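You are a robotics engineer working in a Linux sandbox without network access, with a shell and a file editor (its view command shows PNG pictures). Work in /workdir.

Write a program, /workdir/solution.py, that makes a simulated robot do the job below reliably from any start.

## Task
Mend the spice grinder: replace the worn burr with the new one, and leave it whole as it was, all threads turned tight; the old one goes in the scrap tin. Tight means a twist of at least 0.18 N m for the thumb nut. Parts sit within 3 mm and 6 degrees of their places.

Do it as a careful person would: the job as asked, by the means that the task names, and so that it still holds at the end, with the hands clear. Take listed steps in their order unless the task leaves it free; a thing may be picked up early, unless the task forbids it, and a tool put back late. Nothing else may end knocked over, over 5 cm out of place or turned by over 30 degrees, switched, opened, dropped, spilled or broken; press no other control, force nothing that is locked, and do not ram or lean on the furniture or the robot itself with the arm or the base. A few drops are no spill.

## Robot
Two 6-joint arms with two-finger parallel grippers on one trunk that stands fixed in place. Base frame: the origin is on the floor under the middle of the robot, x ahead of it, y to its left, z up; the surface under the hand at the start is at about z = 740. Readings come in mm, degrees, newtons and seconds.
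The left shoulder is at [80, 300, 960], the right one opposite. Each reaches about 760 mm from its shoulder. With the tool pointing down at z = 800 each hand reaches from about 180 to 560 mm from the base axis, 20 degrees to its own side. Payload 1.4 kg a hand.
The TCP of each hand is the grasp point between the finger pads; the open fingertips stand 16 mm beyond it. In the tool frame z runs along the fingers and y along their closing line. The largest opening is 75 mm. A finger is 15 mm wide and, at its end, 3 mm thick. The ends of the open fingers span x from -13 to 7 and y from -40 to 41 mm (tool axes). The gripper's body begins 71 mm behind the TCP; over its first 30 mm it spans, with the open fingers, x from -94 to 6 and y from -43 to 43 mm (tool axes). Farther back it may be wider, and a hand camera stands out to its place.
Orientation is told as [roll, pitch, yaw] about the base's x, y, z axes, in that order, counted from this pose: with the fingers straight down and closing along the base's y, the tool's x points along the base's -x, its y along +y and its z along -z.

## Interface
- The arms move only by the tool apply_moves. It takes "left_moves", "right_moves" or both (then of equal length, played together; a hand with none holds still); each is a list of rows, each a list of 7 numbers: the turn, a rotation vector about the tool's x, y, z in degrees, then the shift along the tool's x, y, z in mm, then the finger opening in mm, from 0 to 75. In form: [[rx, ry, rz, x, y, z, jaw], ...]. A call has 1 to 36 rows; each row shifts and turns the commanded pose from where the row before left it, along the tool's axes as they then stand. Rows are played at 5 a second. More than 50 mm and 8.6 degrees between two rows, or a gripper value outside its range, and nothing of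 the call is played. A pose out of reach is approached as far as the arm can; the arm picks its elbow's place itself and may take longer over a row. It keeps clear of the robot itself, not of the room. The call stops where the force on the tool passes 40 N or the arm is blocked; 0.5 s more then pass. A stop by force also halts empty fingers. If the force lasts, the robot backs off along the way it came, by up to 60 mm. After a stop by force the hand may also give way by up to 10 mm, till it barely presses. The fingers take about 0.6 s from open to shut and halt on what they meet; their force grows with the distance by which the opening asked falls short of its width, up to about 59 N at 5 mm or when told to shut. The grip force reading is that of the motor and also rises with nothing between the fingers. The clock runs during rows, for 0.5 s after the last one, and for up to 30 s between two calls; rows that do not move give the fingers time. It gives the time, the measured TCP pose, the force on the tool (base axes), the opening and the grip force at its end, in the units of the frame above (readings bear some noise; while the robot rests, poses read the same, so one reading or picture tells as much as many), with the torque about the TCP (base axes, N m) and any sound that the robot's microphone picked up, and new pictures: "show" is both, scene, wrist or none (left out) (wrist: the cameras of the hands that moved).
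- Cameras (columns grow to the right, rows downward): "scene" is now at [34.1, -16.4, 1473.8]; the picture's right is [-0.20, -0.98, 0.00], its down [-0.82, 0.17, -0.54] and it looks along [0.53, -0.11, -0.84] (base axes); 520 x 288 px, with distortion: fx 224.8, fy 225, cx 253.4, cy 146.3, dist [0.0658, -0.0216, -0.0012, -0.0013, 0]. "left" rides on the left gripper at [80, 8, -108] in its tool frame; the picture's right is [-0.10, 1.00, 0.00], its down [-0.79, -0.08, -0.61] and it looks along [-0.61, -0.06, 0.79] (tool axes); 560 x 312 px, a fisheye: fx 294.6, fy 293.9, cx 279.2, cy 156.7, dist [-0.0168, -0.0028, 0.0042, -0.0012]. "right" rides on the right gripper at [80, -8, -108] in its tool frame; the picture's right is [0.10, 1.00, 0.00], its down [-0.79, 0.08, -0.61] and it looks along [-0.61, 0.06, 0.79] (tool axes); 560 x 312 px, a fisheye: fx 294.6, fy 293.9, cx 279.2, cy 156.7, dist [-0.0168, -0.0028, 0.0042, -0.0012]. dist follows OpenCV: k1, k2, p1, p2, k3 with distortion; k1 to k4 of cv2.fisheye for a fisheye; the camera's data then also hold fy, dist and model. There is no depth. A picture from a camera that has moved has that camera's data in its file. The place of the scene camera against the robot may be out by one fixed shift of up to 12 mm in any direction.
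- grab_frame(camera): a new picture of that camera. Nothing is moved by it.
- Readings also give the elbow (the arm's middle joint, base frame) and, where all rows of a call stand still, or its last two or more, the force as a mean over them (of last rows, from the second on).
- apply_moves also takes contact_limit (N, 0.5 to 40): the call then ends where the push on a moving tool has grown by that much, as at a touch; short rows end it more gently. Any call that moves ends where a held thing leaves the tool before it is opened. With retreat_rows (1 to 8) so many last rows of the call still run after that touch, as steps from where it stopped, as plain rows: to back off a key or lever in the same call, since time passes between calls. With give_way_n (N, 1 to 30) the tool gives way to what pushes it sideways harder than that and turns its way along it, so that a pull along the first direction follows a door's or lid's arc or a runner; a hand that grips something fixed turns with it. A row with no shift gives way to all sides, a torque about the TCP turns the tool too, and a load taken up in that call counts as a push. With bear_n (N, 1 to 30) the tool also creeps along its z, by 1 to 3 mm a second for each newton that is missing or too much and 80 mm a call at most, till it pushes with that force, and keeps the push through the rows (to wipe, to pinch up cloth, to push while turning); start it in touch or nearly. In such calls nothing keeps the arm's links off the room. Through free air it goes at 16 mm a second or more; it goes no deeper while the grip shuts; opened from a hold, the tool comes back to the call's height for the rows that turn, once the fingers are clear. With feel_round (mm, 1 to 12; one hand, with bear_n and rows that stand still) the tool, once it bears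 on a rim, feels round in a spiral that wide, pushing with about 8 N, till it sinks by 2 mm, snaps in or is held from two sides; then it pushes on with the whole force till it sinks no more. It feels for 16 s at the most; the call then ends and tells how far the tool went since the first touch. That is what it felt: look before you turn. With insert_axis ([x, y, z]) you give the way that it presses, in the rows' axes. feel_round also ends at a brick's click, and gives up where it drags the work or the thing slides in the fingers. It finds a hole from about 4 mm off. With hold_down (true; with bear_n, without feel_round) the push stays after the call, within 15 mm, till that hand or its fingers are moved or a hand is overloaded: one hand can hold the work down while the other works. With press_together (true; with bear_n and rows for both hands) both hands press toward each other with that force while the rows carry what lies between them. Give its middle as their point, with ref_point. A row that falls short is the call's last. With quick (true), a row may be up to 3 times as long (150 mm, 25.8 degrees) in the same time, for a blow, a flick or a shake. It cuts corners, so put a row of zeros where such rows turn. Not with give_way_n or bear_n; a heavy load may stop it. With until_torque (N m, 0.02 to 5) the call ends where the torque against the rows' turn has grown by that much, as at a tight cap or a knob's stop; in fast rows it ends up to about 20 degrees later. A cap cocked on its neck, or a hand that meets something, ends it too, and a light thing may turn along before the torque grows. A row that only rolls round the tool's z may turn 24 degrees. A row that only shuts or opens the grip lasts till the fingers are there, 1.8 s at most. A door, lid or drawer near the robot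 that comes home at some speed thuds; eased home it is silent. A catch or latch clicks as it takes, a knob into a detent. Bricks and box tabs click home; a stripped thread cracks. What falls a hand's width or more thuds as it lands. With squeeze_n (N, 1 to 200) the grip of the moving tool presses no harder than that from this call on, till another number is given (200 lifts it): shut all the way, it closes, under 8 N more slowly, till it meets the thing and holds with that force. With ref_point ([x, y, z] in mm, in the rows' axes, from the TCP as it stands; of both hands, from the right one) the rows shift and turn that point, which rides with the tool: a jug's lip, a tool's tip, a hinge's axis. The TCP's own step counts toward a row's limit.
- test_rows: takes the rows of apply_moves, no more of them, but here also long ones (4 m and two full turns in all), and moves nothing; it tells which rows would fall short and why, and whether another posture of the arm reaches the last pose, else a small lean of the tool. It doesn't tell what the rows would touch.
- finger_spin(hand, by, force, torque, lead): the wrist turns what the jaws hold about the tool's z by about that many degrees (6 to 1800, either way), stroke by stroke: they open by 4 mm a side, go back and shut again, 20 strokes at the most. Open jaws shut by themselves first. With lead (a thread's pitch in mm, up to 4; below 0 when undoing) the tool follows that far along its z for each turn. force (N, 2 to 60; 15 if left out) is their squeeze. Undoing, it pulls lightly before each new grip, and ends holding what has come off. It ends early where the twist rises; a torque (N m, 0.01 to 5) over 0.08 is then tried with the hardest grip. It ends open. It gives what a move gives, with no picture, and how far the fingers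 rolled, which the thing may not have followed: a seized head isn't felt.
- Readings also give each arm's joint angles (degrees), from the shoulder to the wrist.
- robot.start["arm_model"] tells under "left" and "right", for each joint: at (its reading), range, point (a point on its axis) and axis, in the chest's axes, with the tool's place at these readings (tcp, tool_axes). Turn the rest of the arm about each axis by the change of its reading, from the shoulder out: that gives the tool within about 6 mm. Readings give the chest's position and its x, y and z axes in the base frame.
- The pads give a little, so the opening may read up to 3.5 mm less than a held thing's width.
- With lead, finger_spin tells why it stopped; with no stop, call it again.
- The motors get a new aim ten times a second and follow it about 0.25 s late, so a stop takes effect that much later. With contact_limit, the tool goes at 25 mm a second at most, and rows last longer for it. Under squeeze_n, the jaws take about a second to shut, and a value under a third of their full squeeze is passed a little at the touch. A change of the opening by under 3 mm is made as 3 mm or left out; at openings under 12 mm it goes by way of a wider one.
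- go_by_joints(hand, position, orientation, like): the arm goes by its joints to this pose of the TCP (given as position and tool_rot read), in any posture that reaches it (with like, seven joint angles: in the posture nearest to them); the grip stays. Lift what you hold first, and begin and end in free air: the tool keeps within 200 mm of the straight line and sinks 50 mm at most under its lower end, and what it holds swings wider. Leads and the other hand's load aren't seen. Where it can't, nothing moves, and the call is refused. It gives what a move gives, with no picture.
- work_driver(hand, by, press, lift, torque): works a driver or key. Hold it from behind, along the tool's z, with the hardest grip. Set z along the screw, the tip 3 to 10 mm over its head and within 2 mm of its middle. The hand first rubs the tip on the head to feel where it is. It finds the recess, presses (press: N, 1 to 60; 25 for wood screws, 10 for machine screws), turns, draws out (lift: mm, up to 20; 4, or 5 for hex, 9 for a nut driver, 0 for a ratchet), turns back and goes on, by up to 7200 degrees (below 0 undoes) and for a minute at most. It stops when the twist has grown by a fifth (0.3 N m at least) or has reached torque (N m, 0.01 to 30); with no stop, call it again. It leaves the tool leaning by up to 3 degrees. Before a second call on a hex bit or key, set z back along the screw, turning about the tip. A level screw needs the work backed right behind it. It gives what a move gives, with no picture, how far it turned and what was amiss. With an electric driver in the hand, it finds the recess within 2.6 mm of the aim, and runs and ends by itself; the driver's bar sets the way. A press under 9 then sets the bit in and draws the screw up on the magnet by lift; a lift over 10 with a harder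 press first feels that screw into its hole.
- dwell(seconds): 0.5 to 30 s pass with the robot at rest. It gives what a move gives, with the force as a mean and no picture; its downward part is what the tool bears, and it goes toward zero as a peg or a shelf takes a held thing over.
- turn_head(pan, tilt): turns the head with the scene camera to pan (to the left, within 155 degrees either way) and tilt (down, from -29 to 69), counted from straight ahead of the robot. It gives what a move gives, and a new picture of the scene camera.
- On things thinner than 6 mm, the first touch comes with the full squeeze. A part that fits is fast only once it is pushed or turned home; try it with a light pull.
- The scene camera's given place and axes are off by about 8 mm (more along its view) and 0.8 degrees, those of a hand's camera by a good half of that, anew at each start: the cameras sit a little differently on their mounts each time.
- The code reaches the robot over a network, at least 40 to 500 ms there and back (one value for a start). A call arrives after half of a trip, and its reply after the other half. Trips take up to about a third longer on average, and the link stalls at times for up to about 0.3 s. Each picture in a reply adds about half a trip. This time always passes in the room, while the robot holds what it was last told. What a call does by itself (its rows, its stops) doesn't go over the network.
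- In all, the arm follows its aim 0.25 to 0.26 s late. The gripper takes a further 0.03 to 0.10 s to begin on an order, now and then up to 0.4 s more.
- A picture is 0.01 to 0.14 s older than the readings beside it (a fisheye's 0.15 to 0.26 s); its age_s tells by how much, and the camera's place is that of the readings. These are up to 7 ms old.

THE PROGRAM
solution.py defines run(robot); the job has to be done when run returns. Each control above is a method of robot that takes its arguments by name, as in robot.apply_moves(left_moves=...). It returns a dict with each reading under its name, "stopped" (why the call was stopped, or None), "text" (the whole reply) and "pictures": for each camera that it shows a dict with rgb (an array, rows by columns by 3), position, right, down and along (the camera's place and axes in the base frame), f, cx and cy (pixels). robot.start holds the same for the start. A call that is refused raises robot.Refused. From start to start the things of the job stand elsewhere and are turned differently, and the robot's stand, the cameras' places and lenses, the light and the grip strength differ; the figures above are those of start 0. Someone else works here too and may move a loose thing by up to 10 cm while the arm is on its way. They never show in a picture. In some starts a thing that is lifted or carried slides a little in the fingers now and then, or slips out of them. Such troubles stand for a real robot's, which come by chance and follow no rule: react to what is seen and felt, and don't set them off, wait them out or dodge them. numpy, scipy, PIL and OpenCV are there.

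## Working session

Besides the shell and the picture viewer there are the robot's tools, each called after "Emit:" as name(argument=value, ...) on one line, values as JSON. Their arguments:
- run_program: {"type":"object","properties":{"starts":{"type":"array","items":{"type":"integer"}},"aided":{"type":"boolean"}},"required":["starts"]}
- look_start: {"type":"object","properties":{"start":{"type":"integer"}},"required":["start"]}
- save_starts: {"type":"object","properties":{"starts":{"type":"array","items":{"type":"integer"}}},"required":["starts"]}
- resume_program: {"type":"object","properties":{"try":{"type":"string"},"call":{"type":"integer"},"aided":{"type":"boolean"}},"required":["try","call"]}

Start 0 reads:
t: 0.0
left_position: [397.1, 297.1, 883.2]
left_tool_rot: [-0.6, -0.2, -1.0]
left_contact_force: [-0.1, 1.2, -0.7]
left_ft_torque: [0.0, -0.01, -0.02]
left_grip_width: 75.0
left_finger_force: 0.0
left_joint angles: [0.3, 26.7, 0.0, 93.7, 59.4, 89.4, -0.7]
left_elbow: [199.1, 298.9, 1196.0]
right_position: [302.2, -302.9, 882.3]
right_tool_rot: [-0.3, 1.2, 0.3]
right_contact_force: [0.1, -0.1, 0.4]
right_ft_torque: [0.01, -0.02, 0.01]
right_grip_width: 75.0
right_finger_force: 0.1
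right_joint angles: [-0.3, 8.6, 0.0, 118.4, 54.2, 90.4, -0.6]
right_elbow: [119.9, -299.9, 1221.1]
chest position: [0.1, 0.1, 960.0]
chest axes: [[1.0, 0.0, 0.0], [0.0, 1.0, 0.0], [0.0, 0.0, 1.0]]
head pan, tilt: [-11.6, 57.4]
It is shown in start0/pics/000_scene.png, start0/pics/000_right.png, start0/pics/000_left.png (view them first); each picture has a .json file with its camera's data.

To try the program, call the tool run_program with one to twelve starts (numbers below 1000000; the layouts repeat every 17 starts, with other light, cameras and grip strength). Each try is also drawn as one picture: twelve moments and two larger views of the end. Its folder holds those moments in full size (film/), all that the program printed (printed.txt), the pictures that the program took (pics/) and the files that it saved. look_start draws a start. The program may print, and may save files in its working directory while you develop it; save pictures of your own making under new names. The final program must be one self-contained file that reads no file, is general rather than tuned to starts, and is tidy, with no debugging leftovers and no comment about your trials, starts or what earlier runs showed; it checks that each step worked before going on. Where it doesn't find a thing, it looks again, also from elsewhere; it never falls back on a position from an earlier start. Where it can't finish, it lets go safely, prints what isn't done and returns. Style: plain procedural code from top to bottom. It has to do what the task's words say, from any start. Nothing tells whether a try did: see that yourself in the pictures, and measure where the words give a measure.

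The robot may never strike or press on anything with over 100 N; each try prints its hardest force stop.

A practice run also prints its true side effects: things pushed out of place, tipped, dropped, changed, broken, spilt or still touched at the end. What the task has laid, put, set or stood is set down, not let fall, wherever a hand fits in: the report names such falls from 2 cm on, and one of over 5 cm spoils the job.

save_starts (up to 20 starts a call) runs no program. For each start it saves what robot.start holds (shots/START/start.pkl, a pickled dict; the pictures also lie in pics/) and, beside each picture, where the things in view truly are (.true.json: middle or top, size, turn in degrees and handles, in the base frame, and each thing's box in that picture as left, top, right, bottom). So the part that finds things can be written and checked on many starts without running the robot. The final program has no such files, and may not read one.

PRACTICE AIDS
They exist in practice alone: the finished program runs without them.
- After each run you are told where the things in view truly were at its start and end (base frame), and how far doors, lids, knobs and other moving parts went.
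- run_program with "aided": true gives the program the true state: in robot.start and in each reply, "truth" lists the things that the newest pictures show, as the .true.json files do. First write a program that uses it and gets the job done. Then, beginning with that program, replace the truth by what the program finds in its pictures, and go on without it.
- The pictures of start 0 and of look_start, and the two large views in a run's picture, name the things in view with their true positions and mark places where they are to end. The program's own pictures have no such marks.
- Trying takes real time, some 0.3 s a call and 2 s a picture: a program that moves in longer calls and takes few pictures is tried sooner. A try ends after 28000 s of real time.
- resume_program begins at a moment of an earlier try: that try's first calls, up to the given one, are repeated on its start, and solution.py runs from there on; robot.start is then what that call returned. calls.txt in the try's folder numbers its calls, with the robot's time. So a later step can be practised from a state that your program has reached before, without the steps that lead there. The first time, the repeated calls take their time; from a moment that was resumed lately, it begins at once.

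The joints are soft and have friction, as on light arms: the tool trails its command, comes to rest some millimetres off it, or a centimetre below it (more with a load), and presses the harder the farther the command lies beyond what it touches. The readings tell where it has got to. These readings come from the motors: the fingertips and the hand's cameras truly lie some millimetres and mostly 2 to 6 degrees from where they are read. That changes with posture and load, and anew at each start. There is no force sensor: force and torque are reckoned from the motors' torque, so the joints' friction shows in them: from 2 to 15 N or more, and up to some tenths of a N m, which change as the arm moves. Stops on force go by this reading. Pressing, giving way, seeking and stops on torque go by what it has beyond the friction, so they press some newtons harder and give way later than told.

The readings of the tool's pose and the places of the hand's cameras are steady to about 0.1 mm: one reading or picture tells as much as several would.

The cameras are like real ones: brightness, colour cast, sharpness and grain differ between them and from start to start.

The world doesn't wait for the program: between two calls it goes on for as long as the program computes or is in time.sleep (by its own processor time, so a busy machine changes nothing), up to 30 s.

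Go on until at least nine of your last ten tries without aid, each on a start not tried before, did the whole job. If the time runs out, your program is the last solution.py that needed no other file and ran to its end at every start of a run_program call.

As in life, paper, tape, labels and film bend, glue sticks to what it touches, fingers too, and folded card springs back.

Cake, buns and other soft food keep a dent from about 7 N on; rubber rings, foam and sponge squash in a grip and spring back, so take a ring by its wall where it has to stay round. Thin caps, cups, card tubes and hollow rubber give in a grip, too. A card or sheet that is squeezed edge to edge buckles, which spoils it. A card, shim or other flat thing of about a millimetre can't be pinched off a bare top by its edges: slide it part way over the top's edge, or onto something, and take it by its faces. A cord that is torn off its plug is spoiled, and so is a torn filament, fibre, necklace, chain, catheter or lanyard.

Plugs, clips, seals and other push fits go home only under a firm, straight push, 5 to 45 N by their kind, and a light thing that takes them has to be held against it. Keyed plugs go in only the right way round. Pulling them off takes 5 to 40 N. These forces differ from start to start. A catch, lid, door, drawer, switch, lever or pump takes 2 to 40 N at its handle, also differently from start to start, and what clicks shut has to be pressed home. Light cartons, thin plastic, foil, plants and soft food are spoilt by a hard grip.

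```bash
cd /workdir; ls -laR . | head -50; cat start0/pics/*.json; nproc; free -g; python3 -c "import cv2, scipy, numpy, sys; print(cv2.__version__, scipy.__version__, numpy.__version__, sys.version)"
```

```text
.:
total 16
drwxr-xr-x  4 agent agent 4096 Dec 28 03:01 .
drwxr-xr-x 22 root  root  4096 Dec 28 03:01 ..
drwxr-xr-x  2 agent agent 4096 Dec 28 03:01 pics
drwxr-xr-x  3 agent agent 4096 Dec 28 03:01 start0

./pics:
total 8
drwxr-xr-x 2 agent agent 4096 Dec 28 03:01 .
drwxr-xr-x 4 agent agent 4096 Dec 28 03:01 ..

./start0:
total 12
drwxr-xr-x 3 agent agent 4096 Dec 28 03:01 .
drwxr-xr-x 4 agent agent 4096 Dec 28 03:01 ..
drwxr-xr-x 2 agent agent 4096 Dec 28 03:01 pics

./start0/pics:
total 724
drwxr-xr-x 2 agent agent   4096 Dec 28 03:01 .
drwxr-xr-x 3 agent agent   4096 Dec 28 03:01 ..
-rw-r--r-- 1 agent agent    275 Jan  1  1970 000_left.json
-rw-r--r-- 1 agent agent 264557 Jan  1  1970 000_left.png
-rw-r--r-- 1 agent agent    274 Jan  1  1970 000_right.json
-rw-r--r-- 1 agent agent 220342 Jan  1  1970 000_right.png
-rw-r--r-- 1 agent agent    274 Jan  1  1970 000_scene.json
-rw-r--r-- 1 agent agent 231835 Jan  1  1970 000_scene.png
{"position": [316.8, 307.6, 989.8], "right": [0.1153, 0.9933, -0.0106], "down": [0.7828, -0.0842, 0.6165], "along": [0.6116, -0.0795, -0.7873], "f": 294.6, "cx": 279.2, "cy": 156.7, "fy": 293.9, "dist": [-0.0168, -0.0028, 0.0042, -0.0012], "model": "fisheye", "age_s": 0.206}{"position": [224.7, -310.5, 992.3], "right": [-0.1023, 0.9948, -0.0038], "down": [0.7994, 0.0845, 0.5948], "along": [0.592, 0.0579, -0.8038], "f": 294.6, "cx": 279.2, "cy": 156.7, "fy": 293.9, "dist": [-0.0168, -0.0028, 0.0042, -0.0012], "model": "fisheye", "age_s": 0.215}{"position": [34.1, -16.4, 1473.8], "right": [-0.2007, -0.9797, 0.0], "down": [-0.825, 0.169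, -0.5393], "along": [0.5283, -0.1082, -0.8421], "f": 224.8, "cx": 253.4, "cy": 146.3, "fy": 225.0, "dist": [0.0658, -0.0216, -0.0012, -0.0013, 0], "model": "radial", "age_s": 0.102}2
               total        used        free      shared  buff/cache   available
Mem:               3           0           3           0           0           3
Swap:              0           0           0
4.12.0 1.16.1 2.3.5 3.13.15 (main, Aug  5 2026, 12:25:43) [GCC 15.3.0]
```

View /workdir/start0/pics/000_scene.png

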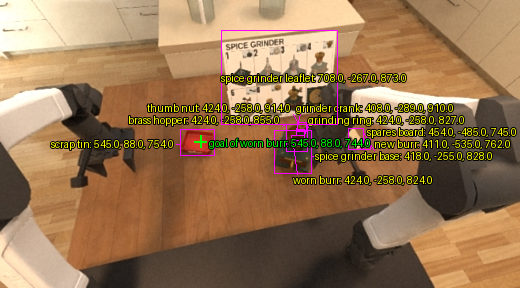

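View /workdir/start0/pics/000_right.png

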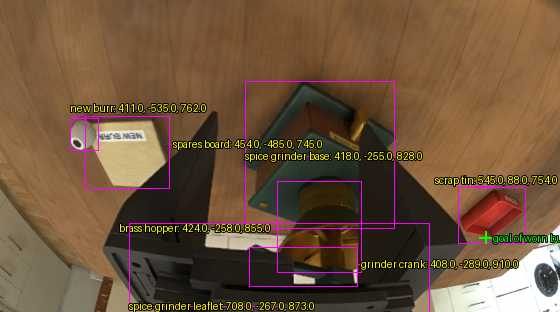

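View /workdir/start0/pics/000_left.png

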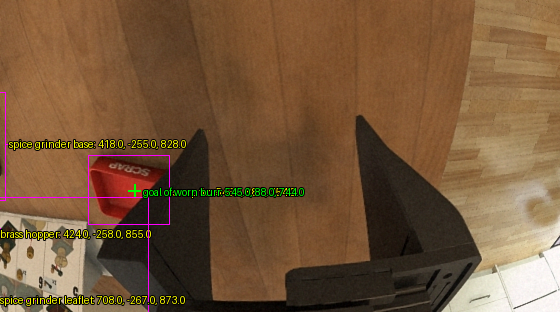

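Emit:
save_starts(starts=[0,1,2,3,4,5,6,7,8,9,10,11,12,13,14,15,16])

```text
shots/0: start.pkl, pics/000_scene.true.json, pics/000_right.true.json, pics/000_left.true.json
shots/1: start.pkl, pics/000_scene.true.json, pics/000_right.true.json, pics/000_left.true.json
shots/2: start.pkl, pics/000_scene.true.json, pics/000_right.true.json, pics/000_left.true.json
shots/3: start.pkl, pics/000_scene.true.json, pics/000_right.true.json, pics/000_left.true.json
shots/4: start.pkl, pics/000_scene.true.json, pics/000_right.true.json, pics/000_left.true.json
shots/5: start.pkl, pics/000_scene.true.json, pics/000_right.true.json, pics/000_left.true.json
shots/6: start.pkl, pics/000_scene.true.json, pics/000_right.true.json, pics/000_left.true.json
shots/7: start.pkl, pics/000_scene.true.json, pics/000_right.true.json, pics/000_left.true.json
shots/8: start.pkl, pics/000_scene.true.json, pics/000_right.true.json, pics/000_left.true.json
shots/9: start.pkl, pics/000_scene.true.json, pics/000_right.true.json, pics/000_left.true.json
shots/10: start.pkl, pics/000_scene.true.json, pics/000_right.true.json, pics/000_left.true.json
shots/11: start.pkl, pics/000_scene.true.json, pics/000_right.true.json, pics/000_left.true.json
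shots/12: start.pkl, pics/000_scene.true.json, pics/000_right.true.json, pics/000_left.true.json
shots/13: start.pkl, pics/000_scene.true.json, pics/000_right.true.json, pics/000_left.true.json
shots/14: start.pkl, pics/000_scene.true.json, pics/000_right.true.json, pics/000_left.true.json
shots/15: start.pkl, pics/000_scene.true.json, pics/000_right.true.json, pics/000_left.true.json
shots/16: start.pkl, pics/000_scene.true.json, pics/000_right.true.json, pics/000_left.true.json
```

```bash
cd /workdir; ls -R shots/0; for f in shots/0/pics/*.true.json; do echo $f; cat $f; echo; done; python3 -c "
import pickle
s=pickle.load(open('shots/0/start.pkl','rb'))
for k,v in s.items():
    if k=='pictures':
        for c,p in v.items(): print(c,{a:(b if a!='rgb' else b.shape) for a,b in p.items()})
    else: print(k,repr(v))
"
```

```text
shots/0:
pics
start.pkl

shots/0/pics:
000_left.json
000_left.png
000_left.true.json
000_right.json
000_right.png
000_right.true.json
000_scene.json
000_scene.png
000_scene.true.json
shots/0/pics/000_left.true.json
{"time_s": 0.0, "things": [{"name": "spice grinder base", "centre": [418.0, -255.0, 828.0], "size": [124.0, 136.0, 176.0], "yaw": -116.0, "tilt": 0, "foot_top_z": [740.0, 916.0], "box": [-47, 92, 5, 200]}, {"name": "new burr", "centre": [411.0, -535.0, 762.0], "size": [33.0, 33.0, 24.0], "yaw": -35.0, "tilt": 0, "foot_top_z": [750.0, 774.0]}, {"name": "grinding ring", "centre": [424.0, -258.0, 827.0], "size": [46.0, 46.0, 30.0], "yaw": -116.0, "tilt": 0, "foot_top_z": [812.0, 842.0]}, {"name": "brass hopper", "centre": [424.0, -258.0, 855.0], "size": [90.0, 90.0, 74.0], "yaw": -116.0, "tilt": 0, "foot_top_z": [818.0, 892.0], "box": [-48, 161, -40, 186]}, {"name": "grinder crank", "centre": [408.0, -289.0, 910.0], "size": [90.0, 23.0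, 36.0], "yaw": -116.0, "tilt": 0, "foot_top_z": [892.0, 928.0]}, {"name": "thumb nut", "centre": [424.0, -258.0, 914.0], "size": [26.0, 26.0, 17.0], "yaw": -116.0, "tilt": 0, "foot_top_z": [906.0, 923.0]}, {"name": "worn burr", "centre": [424.0, -258.0, 824.0], "size": [33.0, 33.0, 24.0], "yaw": -116.0, "tilt": 0, "foot_top_z": [812.0, 836.0]}, {"name": "scrap tin", "top": [545.0, 88.0, 744.0], "size": [100.0, 80.0], "yaw": -108.0}, {"name": "spares board", "centre": [454.0, -485.0, 745.0], "size": [100.0, 110.0, 10.0], "yaw": -86.0, "tilt": 0, "foot_top_z": [740.0, 750.0]}, {"name": "scrap tin", "centre": [545.0, 88.0, 754.0], "size": [110.0, 90.0, 28.0], "yaw": -108.0, "tilt": 0, "foot_top_z": [740.0, 768.0], "box": [88, 155, 169, 224]}, {"name": "spice grinder leaflet", "centre": [708.0, -267.0, 873.0], "size": [420.0, 193.0, 265.0], "yaw": -91.0, "tilt": 0, "foot_top_z": [740.0, 1005.0], "box": [-46, 197, 148, 409]}]}
shots/0/pics/000_right.true.json
{"time_s": 0.0, "things": [{"name": "spice grinder base", "centre": [418.0, -255.0, 828.0], "size": [124.0, 136.0, 176.0], "yaw": -116.0, "tilt": 0, "foot_top_z": [740.0, 916.0], "box": [245, 81, 394, 228]}, {"name": "new burr", "centre": [411.0, -535.0, 762.0], "size": [33.0, 33.0, 24.0], "yaw": -35.0, "tilt": 0, "foot_top_z": [750.0, 774.0], "box": [70, 118, 98, 150]}, {"name": "grinding ring", "centre": [424.0, -258.0, 827.0], "size": [46.0, 46.0, 30.0], "yaw": -116.0, "tilt": 0, "foot_top_z": [812.0, 842.0]}, {"name": "brass hopper", "centre": [424.0, -258.0, 855.0], "size": [90.0, 90.0, 74.0], "yaw": -116.0, "tilt": 0, "foot_top_z": [818.0, 892.0], "box": [277, 181, 361, 272]}, {"name": "grinder crank", "centre": [408.0, -289.0, 910.0], "size": [90.0, 23.0, 36.0], "yaw": -116.0, "tilt": 0, "foot_top_z": [892.0, 928.0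], "box": [249, 247, 357, 286]}, {"name": "thumb nut", "centre": [424.0, -258.0, 914.0], "size": [26.0, 26.0, 17.0], "yaw": -116.0, "tilt": 0, "foot_top_z": [906.0, 923.0]}, {"name": "worn burr", "centre": [424.0, -258.0, 824.0], "size": [33.0, 33.0, 24.0], "yaw": -116.0, "tilt": 0, "foot_top_z": [812.0, 836.0]}, {"name": "scrap tin", "top": [545.0, 88.0, 744.0], "size": [100.0, 80.0], "yaw": -108.0}, {"name": "spares board", "centre": [454.0, -485.0, 745.0], "size": [100.0, 110.0, 10.0], "yaw": -86.0, "tilt": 0, "foot_top_z": [740.0, 750.0], "box": [85, 116, 169, 188]}, {"name": "scrap tin", "centre": [545.0, 88.0, 754.0], "size": [110.0, 90.0, 28.0], "yaw": -108.0, "tilt": 0, "foot_top_z": [740.0, 768.0], "box": [458, 187, 525, 243]}, {"name": "spice grinder leaflet", "centre": [708.0, -267.0, 873.0], "size": [420.0, 193.0, 265.0], "yaw": -91.0, "tilt": 0, "foot_top_z": [740.0, 1005.0], "box": [129, 223, 429, 391]}]}
shots/0/pics/000_scene.true.json
{"time_s": 0.0, "things": [{"name": "spice grinder base", "centre": [418.0, -255.0, 828.0], "size": [124.0, 136.0, 176.0], "yaw": -116.0, "tilt": 0, "foot_top_z": [740.0, 916.0], "box": [274, 130, 311, 173]}, {"name": "new burr", "centre": [411.0, -535.0, 762.0], "size": [33.0, 33.0, 24.0], "yaw": -35.0, "tilt": 0, "foot_top_z": [750.0, 774.0], "box": [360, 139, 370, 149]}, {"name": "grinding ring", "centre": [424.0, -258.0, 827.0], "size": [46.0, 46.0, 30.0], "yaw": -116.0, "tilt": 0, "foot_top_z": [812.0, 842.0], "box": [291, 135, 304, 145]}, {"name": "brass hopper", "centre": [424.0, -258.0, 855.0], "size": [90.0, 90.0, 74.0], "yaw": -116.0, "tilt": 0, "foot_top_z": [818.0, 892.0], "box": [286, 124, 307, 151]}, {"name": "grinder crank", "centre": [408.0, -289.0, 910.0], "size": [90.0, 23.0, 36.0], "yaw": -116.0, "tilt":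 0, "foot_top_z": [892.0, 928.0], "box": [296, 129, 304, 135]}, {"name": "thumb nut", "centre": [424.0, -258.0, 914.0], "size": [26.0, 26.0, 17.0], "yaw": -116.0, "tilt": 0, "foot_top_z": [906.0, 923.0], "box": [297, 122, 306, 131]}, {"name": "worn burr", "centre": [424.0, -258.0, 824.0], "size": [33.0, 33.0, 24.0], "yaw": -116.0, "tilt": 0, "foot_top_z": [812.0, 836.0], "box": [293, 140, 301, 145]}, {"name": "scrap tin", "top": [545.0, 88.0, 744.0], "size": [100.0, 80.0], "yaw": -108.0}, {"name": "spares board", "centre": [454.0, -485.0, 745.0], "size": [100.0, 110.0, 10.0], "yaw": -86.0, "tilt": 0, "foot_top_z": [740.0, 750.0], "box": [348, 128, 363, 149]}, {"name": "scrap tin", "centre": [545.0, 88.0, 754.0], "size": [110.0, 90.0, 28.0], "yaw": -108.0, "tilt": 0, "foot_top_z": [740.0, 768.0], "box": [180, 129, 214, 155]}, {"name": "spice grinder leaflet", "centre": [708.0, -267.0, 873.0], "size": [420.0, 193.0, 265.0], "yaw": -91.0, "tilt": 0, "foot_top_z": [740.0, 1005.0], "box": [221, 30, 337, 124]}]}
stopped None
text 't: 0.0\nleft_position: [397.1, 297.1, 883.2]\nleft_tool_rot: [-0.6, -0.2, -1.0]\nleft_contact_force: [-0.1, 1.2, -0.7]\nleft_ft_torque: [0.0, -0.01, -0.02]\nleft_grip_width: 75.0\nleft_finger_force: 0.0\nleft_joint angles: [0.3, 26.7, 0.0, 93.7, 59.4, 89.4, -0.7]\nleft_elbow: [199.1, 298.9, 1196.0]\nright_position: [302.2, -302.9, 882.3]\nright_tool_rot: [-0.3, 1.2, 0.3]\nright_contact_force: [0.1, -0.1, 0.4]\nright_ft_torque: [0.01, -0.02, 0.01]\nright_grip_width: 75.0\nright_finger_force: 0.1\nright_joint angles: [-0.3, 8.6, 0.0, 118.4, 54.2, 90.4, -0.6]\nright_elbow: [119.9, -299.9, 1221.1]\nchest position: [0.1, 0.1, 960.0]\nchest axes: [[1.0, 0.0, 0.0], [0.0, 1.0, 0.0], [0.0, 0.0, 1.0]]\nhead pan, tilt: [-11.6, 57.4]'
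t 0.0
left_position [397.1, 297.1, 883.2]
left_tool_rot [-0.6, -0.2, -1.0]
left_contact_force [-0.1, 1.2, -0.7]
left_ft_torque [0.0, -0.01, -0.02]
left_grip_width 75.0
left_finger_force 0.0
left_joint angles [0.3, 26.7, 0.0, 93.7, 59.4, 89.4, -0.7]
left_elbow [199.1, 298.9, 1196.0]
right_position [302.2, -302.9, 882.3]
right_tool_rot [-0.3, 1.2, 0.3]
right_contact_force [0.1, -0.1, 0.4]
right_ft_torque [0.01, -0.02, 0.01]
right_grip_width 75.0
right_finger_force 0.1
right_joint angles [-0.3, 8.6, 0.0, 118.4, 54.2, 90.4, -0.6]
right_elbow [119.9, -299.9, 1221.1]
chest position [0.1, 0.1, 960.0]
chest axes [[1.0, 0.0, 0.0], [0.0, 1.0, 0.0], [0.0, 0.0, 1.0]]
head pan, tilt [-11.6, 57.4]
scene {'position': array([  34.1,  -16.4, 1473.8]), 'right': array([-0.2007, -0.9797,  0.    ]), 'down': array([-0.825 ,  0.169 , -0.5393]), 'along': array([ 0.5283, -0.1082, -0.8421]), 'f': 224.8, 'cx': 253.4, 'cy': 146.3, 'fy': 225.0, 'dist': array([ 0.0658, -0.0216, -0.0012, -0.0013,  0.    ]), 'model': 'radial', 'age_s': 0.102, 'rgb': (288, 520, 3)}
right {'position': array([ 224.7, -310.5,  992.3]), 'right': array([-0.1023,  0.9948, -0.0038]), 'down': array([0.7994, 0.0845, 0.5948]), 'along': array([ 0.592 ,  0.0579, -0.8038]), 'f': 294.6, 'cx': 279.2, 'cy': 156.7, 'fy': 293.9, 'dist': array([-0.0168, -0.0028,  0.0042, -0.0012]), 'model': 'fisheye', 'age_s': 0.215, 'rgb': (312, 560, 3)}
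left {'position': array([316.8, 307.6, 989.8]), 'right': array([ 0.1153,  0.9933, -0.0106]), 'down': array([ 0.7828, -0.0842,  0.6165]), 'along': array([ 0.6116, -0.0795, -0.7873]), 'f': 294.6, 'cx': 279.2, 'cy': 156.7, 'fy': 293.9, 'dist': array([-0.0168, -0.0028,  0.0042, -0.0012]), 'model': 'fisheye', 'age_s': 0.206, 'rgb': (312, 560, 3)}
arm_model {'left': {'at': [0.28, 26.69, 0.01, 93.72, 59.36, 89.37, -0.7], 'range': [[-148.0, 173.0], [-88.0, 118.0], [0.0, 0.0], [2.0, 175.0], [-88.0, 88.0], [2.0, 178.0], [-118.0, 118.0]], 'point': [[60.0, 300.0, -40.9], [80.0, 299.9, 0.0], [80.0, 299.9, 0.0], [198.6, 299.3, 235.9], [440.2, 298.1, 163.6], [480.0, 298.0, 89.7], [440.7, 297.8, 54.3]], 'axis': [[0.0, 0.0, -1.0], [0.0049, 1.0, 0.0], [0.0, 0.0, 0.0], [0.0049, 1.0, 0.0], [0.0049, 1.0, 0.0], [1.0, -0.0049, 0.004], [-0.0039, 0.0111, 0.9999]], 'slides': [False, False, False, False, False, False, False], 'tcp': [397.2, 297.1, -76.9], 'tool_axes': [[-0.9998, 0.0171, -0.0041], [0.0172, 0.9998, -0.011], [0.0039, -0.0111, -0.9999]]}, 'right': {'at': [-0.31, 8.63, 0.0, 118.39, 54.23, 90.35, -0.63], 'range': [[-148.0, 173.0], [-88.0, 118.0], [0.0, 0.0], [2.0, 175.0], [-88.0, 88.0], [2.0, 178.0], [-118.0, 118.0]], 'point': [[60.0, -300.0, -40.9], [80.0, -300.1, 0.0], [80.0, -300.1, 0.0], [119.6, -300.3, 261.0], [351.3, -301.5, 161.4], [389.2, -301.8, 86.6], [349.0, -301.8, 52.2]], 'axis': [[0.0, 0.0, 1.0], [0.0054, 1.0, 0.0], [0.0, 0.0, 0.0], [0.0054, 1.0, 0.0], [0.0054, 1.0, 0.0], [-0.9998, 0.0054, 0.0216], [-0.0217, -0.006, -0.9997]], 'slides': [False, False, False, False, False, False, False], 'tcp': [302.2, -302.8, -77.8], 'tool_axes': [[-0.9998, -0.0056, 0.0217], [-0.0057, 1.0, -0.0059], [-0.0217, -0.006, -0.9997]]}}
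```

```bash
cd /workdir; python3 -c "
import json,pickle
for i in range(17):
    t=json.load(open(f'shots/{i}/pics/000_scene.true.json'))['things']
    s=pickle.load(open(f'shots/{i}/start.pkl','rb'))
    print('---',i,s['left_position'],s['right_position'],s['head pan, tilt'],s['chest position'],s['pictures']['scene']['position'], s['pictures']['scene']['f'],s['pictures']['left']['f'])
    for x in t: print('   ',x['name'],x.get('centre',x.get('top')),x['size'],x['yaw'],x.get('foot_top_z'))
"
python3 -c "
import cv2,numpy as np
ims=[cv2.imread(f'/workdir/shots/{i}/pics/000_scene.png') for i in range(17)]
ims.append(ims[0]*0)
cv2.imwrite('/tmp/m1.png',np.vstack([np.hstack(ims[i*3:i*3+3]) for i in range(3)]))
cv2.imwrite('/tmp/m2.png',np.vstack([np.hstack(ims[i*3:i*3+3]) for i in range(3,6)]))
"
```

```text
--- 0 [397.1, 297.1, 883.2] [302.2, -302.9, 882.3] [-11.6, 57.4] [0.1, 0.1, 960.0] [  34.1  -16.4 1473.8] 224.8 294.6
    spice grinder base [418.0, -255.0, 828.0] [124.0, 136.0, 176.0] -116.0 [740.0, 916.0]
    new burr [411.0, -535.0, 762.0] [33.0, 33.0, 24.0] -35.0 [750.0, 774.0]
    grinding ring [424.0, -258.0, 827.0] [46.0, 46.0, 30.0] -116.0 [812.0, 842.0]
    brass hopper [424.0, -258.0, 855.0] [90.0, 90.0, 74.0] -116.0 [818.0, 892.0]
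    grinder crank [408.0, -289.0, 910.0] [90.0, 23.0, 36.0] -116.0 [892.0, 928.0]
    thumb nut [424.0, -258.0, 914.0] [26.0, 26.0, 17.0] -116.0 [906.0, 923.0]
    worn burr [424.0, -258.0, 824.0] [33.0, 33.0, 24.0] -116.0 [812.0, 836.0]
    scrap tin [545.0, 88.0, 744.0] [100.0, 80.0] -108.0 None
    spares board [454.0, -485.0, 745.0] [100.0, 110.0, 10.0] -86.0 [740.0, 750.0]
    scrap tin [545.0, 88.0, 754.0] [110.0, 90.0, 28.0] -108.0 [740.0, 768.0]
    spice grinder leaflet [708.0, -267.0, 873.0] [420.0, 193.0, 265.0] -91.0 [740.0, 1005.0]
--- 1 [397.4, 300.5, 882.9] [397.2, -304.1, 883.3] [-27.0, 52.1] [-0.2, -0.0, 959.9] [  33.1  -40.3 1481.7] 189.8 294.6
    spice grinder base [470.0, -157.0, 828.0] [124.0, 136.0, 176.0] -82.0 [740.0, 916.0]
    new burr [415.0, -471.0, 758.0] [33.0, 33.0, 24.0] 100.0 [739.0, 777.0]
    grinding ring [476.0, -156.0, 827.0] [46.0, 46.0, 30.0] -82.0 [812.0, 842.0]
    brass hopper [476.0, -156.0, 855.0] [90.0, 90.0, 74.0] -82.0 [818.0, 892.0]
    grinder crank [481.0, -190.0, 910.0] [90.0, 23.0, 36.0] -82.0 [892.0, 928.0]
    thumb nut [476.0, -156.0, 914.0] [26.0, 26.0, 17.0] -82.0 [906.0, 923.0]
    scrap tin [585.0, 188.0, 744.0] [100.0, 80.0] -88.0 None
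    spares board [450.0, -410.0, 745.0] [100.0, 110.0, 10.0] -90.0 [740.0, 750.0]
    scrap tin [585.0, 188.0, 754.0] [110.0, 90.0, 28.0] -88.0 [740.0, 768.0]
    spice grinder leaflet [670.0, -147.0, 873.0] [420.0, 193.0, 265.0] -86.0 [740.0, 1005.0]
--- 2 [397.7, 299.0, 883.1] [229.8, -610.7, 877.7] [-29.0, 44.7] [-0.1, -0.0, 960.0] [  39.3  -47.3 1493.7] 194.4 294.6
    spice grinder base [537.0, -260.0, 828.0] [124.0, 136.0, 176.0] -121.0 [740.0, 916.0]
    new burr [534.0, -492.0, 762.0] [33.0, 33.0, 24.0] 124.0 [750.0, 774.0]
    brass hopper [542.0, -263.0, 855.0] [90.0, 90.0, 74.0] -121.0 [818.0, 892.0]
    grinder crank [524.0, -292.0, 910.0] [90.0, 23.0, 36.0] -121.0 [892.0, 928.0]
    thumb nut [542.0, -263.0, 914.0] [26.0, 26.0, 17.0] -121.0 [906.0, 923.0]
    scrap tin [569.0, 90.0, 744.0] [100.0, 80.0] -85.0 None
    scrap tin [569.0, 90.0, 754.0] [110.0, 90.0, 28.0] -85.0 [740.0, 768.0]
    spares board [521.0, -528.0, 745.0] [100.0, 110.0, 10.0] -55.0 [740.0, 750.0]
--- 3 [395.2, 296.2, 890.0] [397.1, -299.7, 883.1] [-12.4, 56.8] [0.0, 0.1, 960.1] [  34.7  -17.7 1474.6] 207.8 294.6
    spice grinder base [522.0, -191.0, 828.0] [124.0, 136.0, 176.0] -111.0 [740.0, 916.0]
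    new burr [570.0, -520.0, 758.0] [33.0, 33.0, 24.0] 38.0 [737.0, 780.0]
    grinding ring [528.0, -193.0, 827.0] [46.0, 46.0, 30.0] -111.0 [812.0, 842.0]
    brass hopper [528.0, -193.0, 855.0] [90.0, 90.0, 74.0] -111.0 [818.0, 892.0]
    grinder crank [516.0, -225.0, 910.0] [90.0, 23.0, 36.0] -111.0 [892.0, 928.0]
    thumb nut [528.0, -193.0, 914.0] [26.0, 26.0, 17.0] -111.0 [906.0, 923.0]
    scrap tin [572.0, 143.0, 744.0] [100.0, 80.0] -81.0 None
    spares board [507.0, -487.0, 745.0] [100.0, 110.0, 10.0] -93.0 [740.0, 750.0]
    scrap tin [572.0, 143.0, 754.0] [110.0, 90.0, 28.0] -81.0 [740.0, 768.0]
--- 4 [397.5, 303.5, 882.9] [220.9, -615.2, 878.3] [-19.3, 53.4] [0.1, -0.0, 960.0] [  36.2  -28.8 1479.6] 191.4 294.6
    spice grinder base [490.0, -269.0, 828.0] [124.0, 136.0, 176.0] -91.0 [740.0, 916.0]
    new burr [438.0, -514.0, 762.0] [33.0, 33.0, 24.0] -134.0 [750.0, 774.0]
    grinding ring [496.0, -269.0, 827.0] [46.0, 46.0, 30.0] -91.0 [812.0, 842.0]
    brass hopper [496.0, -269.0, 855.0] [90.0, 90.0, 74.0] -91.0 [818.0, 892.0]
    grinder crank [496.0, -303.0, 910.0] [90.0, 23.0, 36.0] -91.0 [892.0, 928.0]
    thumb nut [496.0, -269.0, 914.0] [26.0, 26.0, 17.0] -91.0 [906.0, 923.0]
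    scrap tin [575.0, 97.0, 744.0] [100.0, 80.0] -120.0 None
    scrap tin [575.0, 97.0, 754.0] [110.0, 90.0, 28.0] -120.0 [740.0, 768.0]
    spares board [478.0, -481.0, 745.0] [100.0, 110.0, 10.0] -85.0 [740.0, 750.0]
--- 5 [396.5, 300.1, 886.9] [305.8, -304.2, 882.8] [-27.3, 54.7] [0.1, 0.0, 960.1] [  29.9  -39.3 1477.7] 195.0 294.6
    spice grinder base [474.0, -164.0, 828.0] [124.0, 136.0, 176.0] -109.0 [740.0, 916.0]
    new burr [449.0, -442.0, 762.0] [33.0, 33.0, 24.0] 66.0 [750.0, 774.0]
    grinding ring [480.0, -166.0, 827.0] [46.0, 46.0, 30.0] -109.0 [812.0, 842.0]
    brass hopper [480.0, -166.0, 855.0] [90.0, 90.0, 74.0] -109.0 [818.0, 892.0]
    grinder crank [468.0, -198.0, 910.0] [90.0, 23.0, 36.0] -109.0 [892.0, 928.0]
    thumb nut [480.0, -166.0, 914.0] [26.0, 26.0, 17.0] -109.0 [906.0, 923.0]
    scrap tin [565.0, 187.0, 744.0] [100.0, 80.0] -110.0 None
    spares board [467.0, -397.0, 745.0] [100.0, 110.0, 10.0] -117.0 [740.0, 750.0]
    scrap tin [565.0, 187.0, 754.0] [110.0, 90.0, 28.0] -110.0 [740.0, 768.0]
    spice grinder leaflet [726.0, -134.0, 873.0] [420.0, 193.0, 265.0] -99.0 [740.0, 1005.0]
--- 6 [397.9, 302.9, 883.1] [306.0, -302.5, 882.7] [5.0, 56.2] [-0.0, -0.1, 960.1] [  37.     7.2 1475.4] 185.0 294.6
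    spice grinder base [453.0, -232.0, 828.0] [124.0, 136.0, 176.0] -95.0 [740.0, 916.0]
    new burr [491.0, -510.0, 759.0] [33.0, 33.0, 24.0] -104.0 [737.0, 781.0]
    grinding ring [460.0, -233.0, 827.0] [46.0, 46.0, 30.0] -95.0 [812.0, 842.0]
    brass hopper [460.0, -233.0, 855.0] [90.0, 90.0, 74.0] -95.0 [818.0, 892.0]
    grinder crank [457.0, -267.0, 910.0] [90.0, 23.0, 36.0] -95.0 [892.0, 928.0]
    thumb nut [460.0, -233.0, 914.0] [26.0, 26.0, 17.0] -95.0 [906.0, 923.0]
    scrap tin [565.0, 157.0, 744.0] [100.0, 80.0] -97.0 None
    scrap tin [565.0, 157.0, 754.0] [110.0, 90.0, 28.0] -97.0 [740.0, 768.0]
    spares board [526.0, -445.0, 745.0] [100.0, 110.0, 10.0] -57.0 [740.0, 750.0]
--- 7 [397.2, 299.5, 883.0] [397.0, -299.8, 883.0] [-2.5, 61.8] [0.2, 0.0, 960.0] [  29.1   -3.3 1467.7] 209.6 294.6
    spice grinder base [513.0, -196.0, 828.0] [124.0, 136.0, 176.0] -84.0 [740.0, 916.0]
    new burr [515.0, -443.0, 758.0] [33.0, 33.0, 24.0] -38.0 [737.0, 779.0]
    grinding ring [519.0, -196.0, 827.0] [46.0, 46.0, 30.0] -84.0 [812.0, 842.0]
    brass hopper [519.0, -196.0, 855.0] [90.0, 90.0, 74.0] -84.0 [818.0, 892.0]
    grinder crank [522.0, -230.0, 910.0] [90.0, 23.0, 36.0] -84.0 [892.0, 928.0]
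    thumb nut [519.0, -196.0, 914.0] [26.0, 26.0, 17.0] -84.0 [906.0, 923.0]
    scrap tin [512.0, 74.0, 744.0] [100.0, 80.0] -96.0 None
    spares board [450.0, -460.0, 745.0] [100.0, 110.0, 10.0] -90.0 [740.0, 750.0]
    scrap tin [512.0, 74.0, 754.0] [110.0, 90.0, 28.0] -96.0 [740.0, 768.0]
    spice grinder leaflet [748.0, -83.0, 873.0] [420.0, 193.0, 265.0] -95.0 [740.0, 1005.0]
--- 8 [397.1, 298.0, 883.3] [305.4, -301.5, 882.2] [-8.1, 49.0] [-0.0, -0.1, 960.1] [  45.8  -13.  1486.6] 192.2 294.6
    spice grinder base [477.0, -206.0, 828.0] [124.0, 136.0, 176.0] -125.0 [740.0, 916.0]
    new burr [600.0, -541.0, 762.0] [33.0, 33.0, 24.0] 40.0 [750.0, 774.0]
    grinding ring [483.0, -210.0, 827.0] [46.0, 46.0, 30.0] -125.0 [812.0, 842.0]
    brass hopper [483.0, -210.0, 855.0] [90.0, 90.0, 74.0] -125.0 [818.0, 892.0]
    grinder crank [463.0, -238.0, 910.0] [90.0, 23.0, 36.0] -125.0 [892.0, 928.0]
    thumb nut [483.0, -210.0, 914.0] [26.0, 26.0, 17.0] -125.0 [906.0, 923.0]
    scrap tin [636.0, 61.0, 744.0] [100.0, 80.0] -97.0 None
    spares board [550.0, -510.0, 745.0] [100.0, 110.0, 10.0] -90.0 [740.0, 750.0]
    scrap tin [636.0, 61.0, 754.0] [110.0, 90.0, 28.0] -97.0 [740.0, 768.0]
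--- 9 [396.4, 303.9, 883.0] [396.8, -304.0, 883.1] [-31.6, 64.7] [0.0, 0.1, 959.9] [  14.3  -37.  1464.1] 184.6 294.6
    spice grinder base [478.0, -159.0, 828.0] [124.0, 136.0, 176.0] -73.0 [740.0, 916.0]
    new burr [424.0, -426.0, 762.0] [33.0, 33.0, 24.0] 46.0 [750.0, 774.0]
    grinding ring [484.0, -157.0, 827.0] [46.0, 46.0, 30.0] -73.0 [812.0, 842.0]
    brass hopper [484.0, -157.0, 855.0] [90.0, 90.0, 74.0] -73.0 [818.0, 892.0]
    grinder crank [494.0, -190.0, 910.0] [90.0, 23.0, 36.0] -73.0 [892.0, 928.0]
    thumb nut [484.0, -157.0, 914.0] [26.0, 26.0, 17.0] -73.0 [906.0, 923.0]
    scrap tin [531.0, 204.0, 744.0] [100.0, 80.0] -83.0 None
    spares board [471.0, -379.0, 745.0] [100.0, 110.0, 10.0] -82.0 [740.0, 750.0]
    scrap tin [531.0, 204.0, 754.0] [110.0, 90.0, 28.0] -83.0 [740.0, 768.0]
--- 10 [396.3, 302.6, 885.1] [497.4, -300.5, 872.7] [-5.8, 47.9] [-0.1, 0.1, 960.0] [  47.4   -9.5 1488.2] 191.3 294.6
    spice grinder base [434.0, -206.0, 828.0] [124.0, 136.0, 176.0] -142.0 [740.0, 916.0]
    new burr [550.0, -437.0, 762.0] [33.0, 33.0, 24.0] 15.0 [750.0, 774.0]
    grinding ring [438.0, -210.0, 827.0] [46.0, 46.0, 30.0] -142.0 [812.0, 842.0]
    brass hopper [438.0, -210.0, 855.0] [90.0, 90.0, 74.0] -142.0 [818.0, 892.0]
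    grinder crank [411.0, -232.0, 910.0] [90.0, 23.0, 36.0] -142.0 [892.0, 928.0]
    thumb nut [438.0, -210.0, 914.0] [26.0, 26.0, 17.0] -142.0 [906.0, 923.0]
    worn burr [438.0, -210.0, 824.0] [33.0, 33.0, 24.0] -142.0 [812.0, 836.0]
    scrap tin [576.0, 85.0, 744.0] [100.0, 80.0] -97.0 None
    spares board [506.0, -463.0, 745.0] [100.0, 110.0, 10.0] -89.0 [740.0, 750.0]
    scrap tin [576.0, 85.0, 754.0] [110.0, 90.0, 28.0] -97.0 [740.0, 768.0]
    spice grinder leaflet [791.0, -68.0, 873.0] [420.0, 193.0, 265.0] -102.0 [740.0, 1005.0]
--- 11 [398.2, 303.6, 883.5] [396.9, -301.4, 882.4] [-18.9, 61.1] [0.1, 0.1, 960.0] [  26.2  -24.7 1468.6] 193.5 294.6
    spice grinder base [450.0, -164.0, 828.0] [124.0, 136.0, 176.0] -66.0 [740.0, 916.0]
    new burr [494.0, -405.0, 762.0] [33.0, 33.0, 24.0] 71.0 [750.0, 774.0]
    grinding ring [456.0, -162.0, 827.0] [46.0, 46.0, 30.0] -66.0 [812.0, 842.0]
    brass hopper [456.0, -162.0, 855.0] [90.0, 90.0, 74.0] -66.0 [818.0, 892.0]
    grinder crank [470.0, -193.0, 910.0] [90.0, 23.0, 36.0] -66.0 [892.0, 928.0]
    thumb nut [456.0, -162.0, 914.0] [26.0, 26.0, 17.0] -66.0 [906.0, 923.0]
    scrap tin [532.0, 154.0, 744.0] [100.0, 80.0] -89.0 None
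    spares board [450.0, -410.0, 745.0] [100.0, 110.0, 10.0] -90.0 [740.0, 750.0]
    scrap tin [532.0, 154.0, 754.0] [110.0, 90.0, 28.0] -89.0 [740.0, 768.0]
    spice grinder leaflet [746.0, -96.0, 873.0] [420.0, 193.0, 265.0] -80.0 [740.0, 1005.0]
--- 12 [396.7, 305.3, 883.0] [220.7, -610.2, 885.8] [-2.2, 55.7] [0.1, 0.1, 960.1] [  38.    -3.2 1476.2] 205.9 294.6
    spice grinder base [381.0, -228.0, 828.0] [124.0, 136.0, 176.0] -85.0 [740.0, 916.0]
    new burr [478.0, -521.0, 758.0] [33.0, 33.0, 24.0] -25.0 [737.0, 779.0]
    grinding ring [387.0, -228.0, 827.0] [46.0, 46.0, 30.0] -85.0 [812.0, 842.0]
    brass hopper [387.0, -228.0, 855.0] [90.0, 90.0, 74.0] -85.0 [818.0, 892.0]
    grinder crank [390.0, -262.0, 910.0] [90.0, 23.0, 36.0] -85.0 [892.0, 928.0]
    thumb nut [387.0, -228.0, 914.0] [26.0, 26.0, 17.0] -85.0 [906.0, 923.0]
    worn burr [387.0, -228.0, 824.0] [33.0, 33.0, 24.0] -85.0 [812.0, 836.0]
    scrap tin [574.0, 145.0, 744.0] [100.0, 80.0] -79.0 None
    scrap tin [574.0, 145.0, 754.0] [110.0, 90.0, 28.0] -79.0 [740.0, 768.0]
    spares board [458.0, -461.0, 745.0] [100.0, 110.0, 10.0] -87.0 [740.0, 750.0]
--- 13 [397.4, 304.5, 888.1] [396.4, -305.1, 883.2] [-20.6, 57.7] [-0.0, -0.1, 960.0] [  30.1  -28.6 1473.3] 221.9 294.6
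    spice grinder base [488.0, -109.0, 828.0] [124.0, 136.0, 176.0] -121.0 [740.0, 916.0]
    new burr [514.0, -342.0, 762.0] [33.0, 33.0, 24.0] 115.0 [750.0, 774.0]
    grinding ring [493.0, -112.0, 827.0] [46.0, 46.0, 30.0] -121.0 [812.0, 842.0]
    brass hopper [493.0, -112.0, 855.0] [90.0, 90.0, 74.0] -121.0 [818.0, 892.0]
    grinder crank [476.0, -142.0, 910.0] [90.0, 23.0, 36.0] -121.0 [892.0, 928.0]
    thumb nut [493.0, -112.0, 914.0] [26.0, 26.0, 17.0] -121.0 [906.0, 923.0]
    worn burr [493.0, -112.0, 824.0] [33.0, 33.0, 24.0] -121.0 [812.0, 836.0]
    scrap tin [549.0, 186.0, 744.0] [100.0, 80.0] -92.0 None
    spares board [473.0, -375.0, 745.0] [100.0, 110.0, 10.0] -58.0 [740.0, 750.0]
    scrap tin [549.0, 186.0, 754.0] [110.0, 90.0, 28.0] -92.0 [740.0, 768.0]
    spice grinder leaflet [730.0, -20.0, 873.0] [420.0, 193.0, 265.0] -93.0 [740.0, 1005.0]
--- 14 [397.2, 301.5, 882.7] [397.1, -299.7, 882.8] [7.7, 47.2] [-0.0, 0.1, 959.8] [  48.    12.8 1489.5] 200.3 294.6
    spice grinder base [494.0, -136.0, 828.0] [124.0, 136.0, 176.0] -121.0 [740.0, 916.0]
    new burr [559.0, -442.0, 762.0] [33.0, 33.0, 24.0] 9.0 [750.0, 774.0]
    grinding ring [499.0, -139.0, 827.0] [46.0, 46.0, 30.0] -121.0 [812.0, 842.0]
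    brass hopper [499.0, -139.0, 855.0] [90.0, 90.0, 74.0] -121.0 [818.0, 892.0]
    grinder crank [482.0, -168.0, 910.0] [90.0, 23.0, 36.0] -121.0 [892.0, 928.0]
    thumb nut [499.0, -139.0, 914.0] [26.0, 26.0, 17.0] -121.0 [906.0, 923.0]
    scrap tin [629.0, 153.0, 744.0] [100.0, 80.0] -106.0 None
    spares board [575.0, -412.0, 745.0] [100.0, 110.0, 10.0] -97.0 [740.0, 750.0]
    scrap tin [629.0, 153.0, 754.0] [110.0, 90.0, 28.0] -106.0 [740.0, 768.0]
--- 15 [397.2, 297.9, 882.9] [223.4, -616.0, 884.8] [-4.4, 62.9] [-0.1, 0.0, 960.1] [  27.2   -5.6 1466.2] 202.9 294.6
    spice grinder base [522.0, -272.0, 828.0] [124.0, 136.0, 176.0] -91.0 [740.0, 916.0]
    new burr [506.0, -516.0, 762.0] [33.0, 33.0, 24.0] 64.0 [750.0, 774.0]
    grinding ring [528.0, -272.0, 827.0] [46.0, 46.0, 30.0] -91.0 [812.0, 842.0]
    brass hopper [528.0, -272.0, 855.0] [90.0, 90.0, 74.0] -91.0 [818.0, 892.0]
    grinder crank [527.0, -307.0, 910.0] [90.0, 23.0, 36.0] -91.0 [892.0, 928.0]
    thumb nut [528.0, -272.0, 914.0] [26.0, 26.0, 17.0] -91.0 [906.0, 923.0]
    scrap tin [588.0, 76.0, 744.0] [100.0, 80.0] -106.0 None
    scrap tin [588.0, 76.0, 754.0] [110.0, 90.0, 28.0] -106.0 [740.0, 768.0]
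    spares board [533.0, -476.0, 745.0] [100.0, 110.0, 10.0] -90.0 [740.0, 750.0]
--- 16 [396.7, 303.3, 882.7] [306.0, -300.2, 882.3] [-3.8, 58.1] [0.1, -0.0, 960.0] [  34.4   -5.4 1472.6] 194.8 294.6
    spice grinder base [479.0, -189.0, 828.0] [124.0, 136.0, 176.0] -127.0 [740.0, 916.0]
    new burr [583.0, -660.0, 762.0] [33.0, 33.0, 24.0] 162.0 [750.0, 774.0]
    grinding ring [484.0, -193.0, 827.0] [46.0, 46.0, 30.0] -127.0 [812.0, 842.0]
    brass hopper [484.0, -193.0, 855.0] [90.0, 90.0, 74.0] -127.0 [818.0, 892.0]
    grinder crank [463.0, -220.0, 910.0] [90.0, 23.0, 36.0] -127.0 [892.0, 928.0]
    thumb nut [484.0, -193.0, 914.0] [26.0, 26.0, 17.0] -127.0 [906.0, 923.0]
    scrap tin [670.0, 12.0, 744.0] [100.0, 80.0] -89.0 None
    scrap tin [670.0, 12.0, 754.0] [110.0, 90.0, 28.0] -89.0 [740.0, 768.0]
    spares board [574.0, -627.0, 745.0] [100.0, 110.0, 10.0] -81.0 [740.0, 750.0]
```

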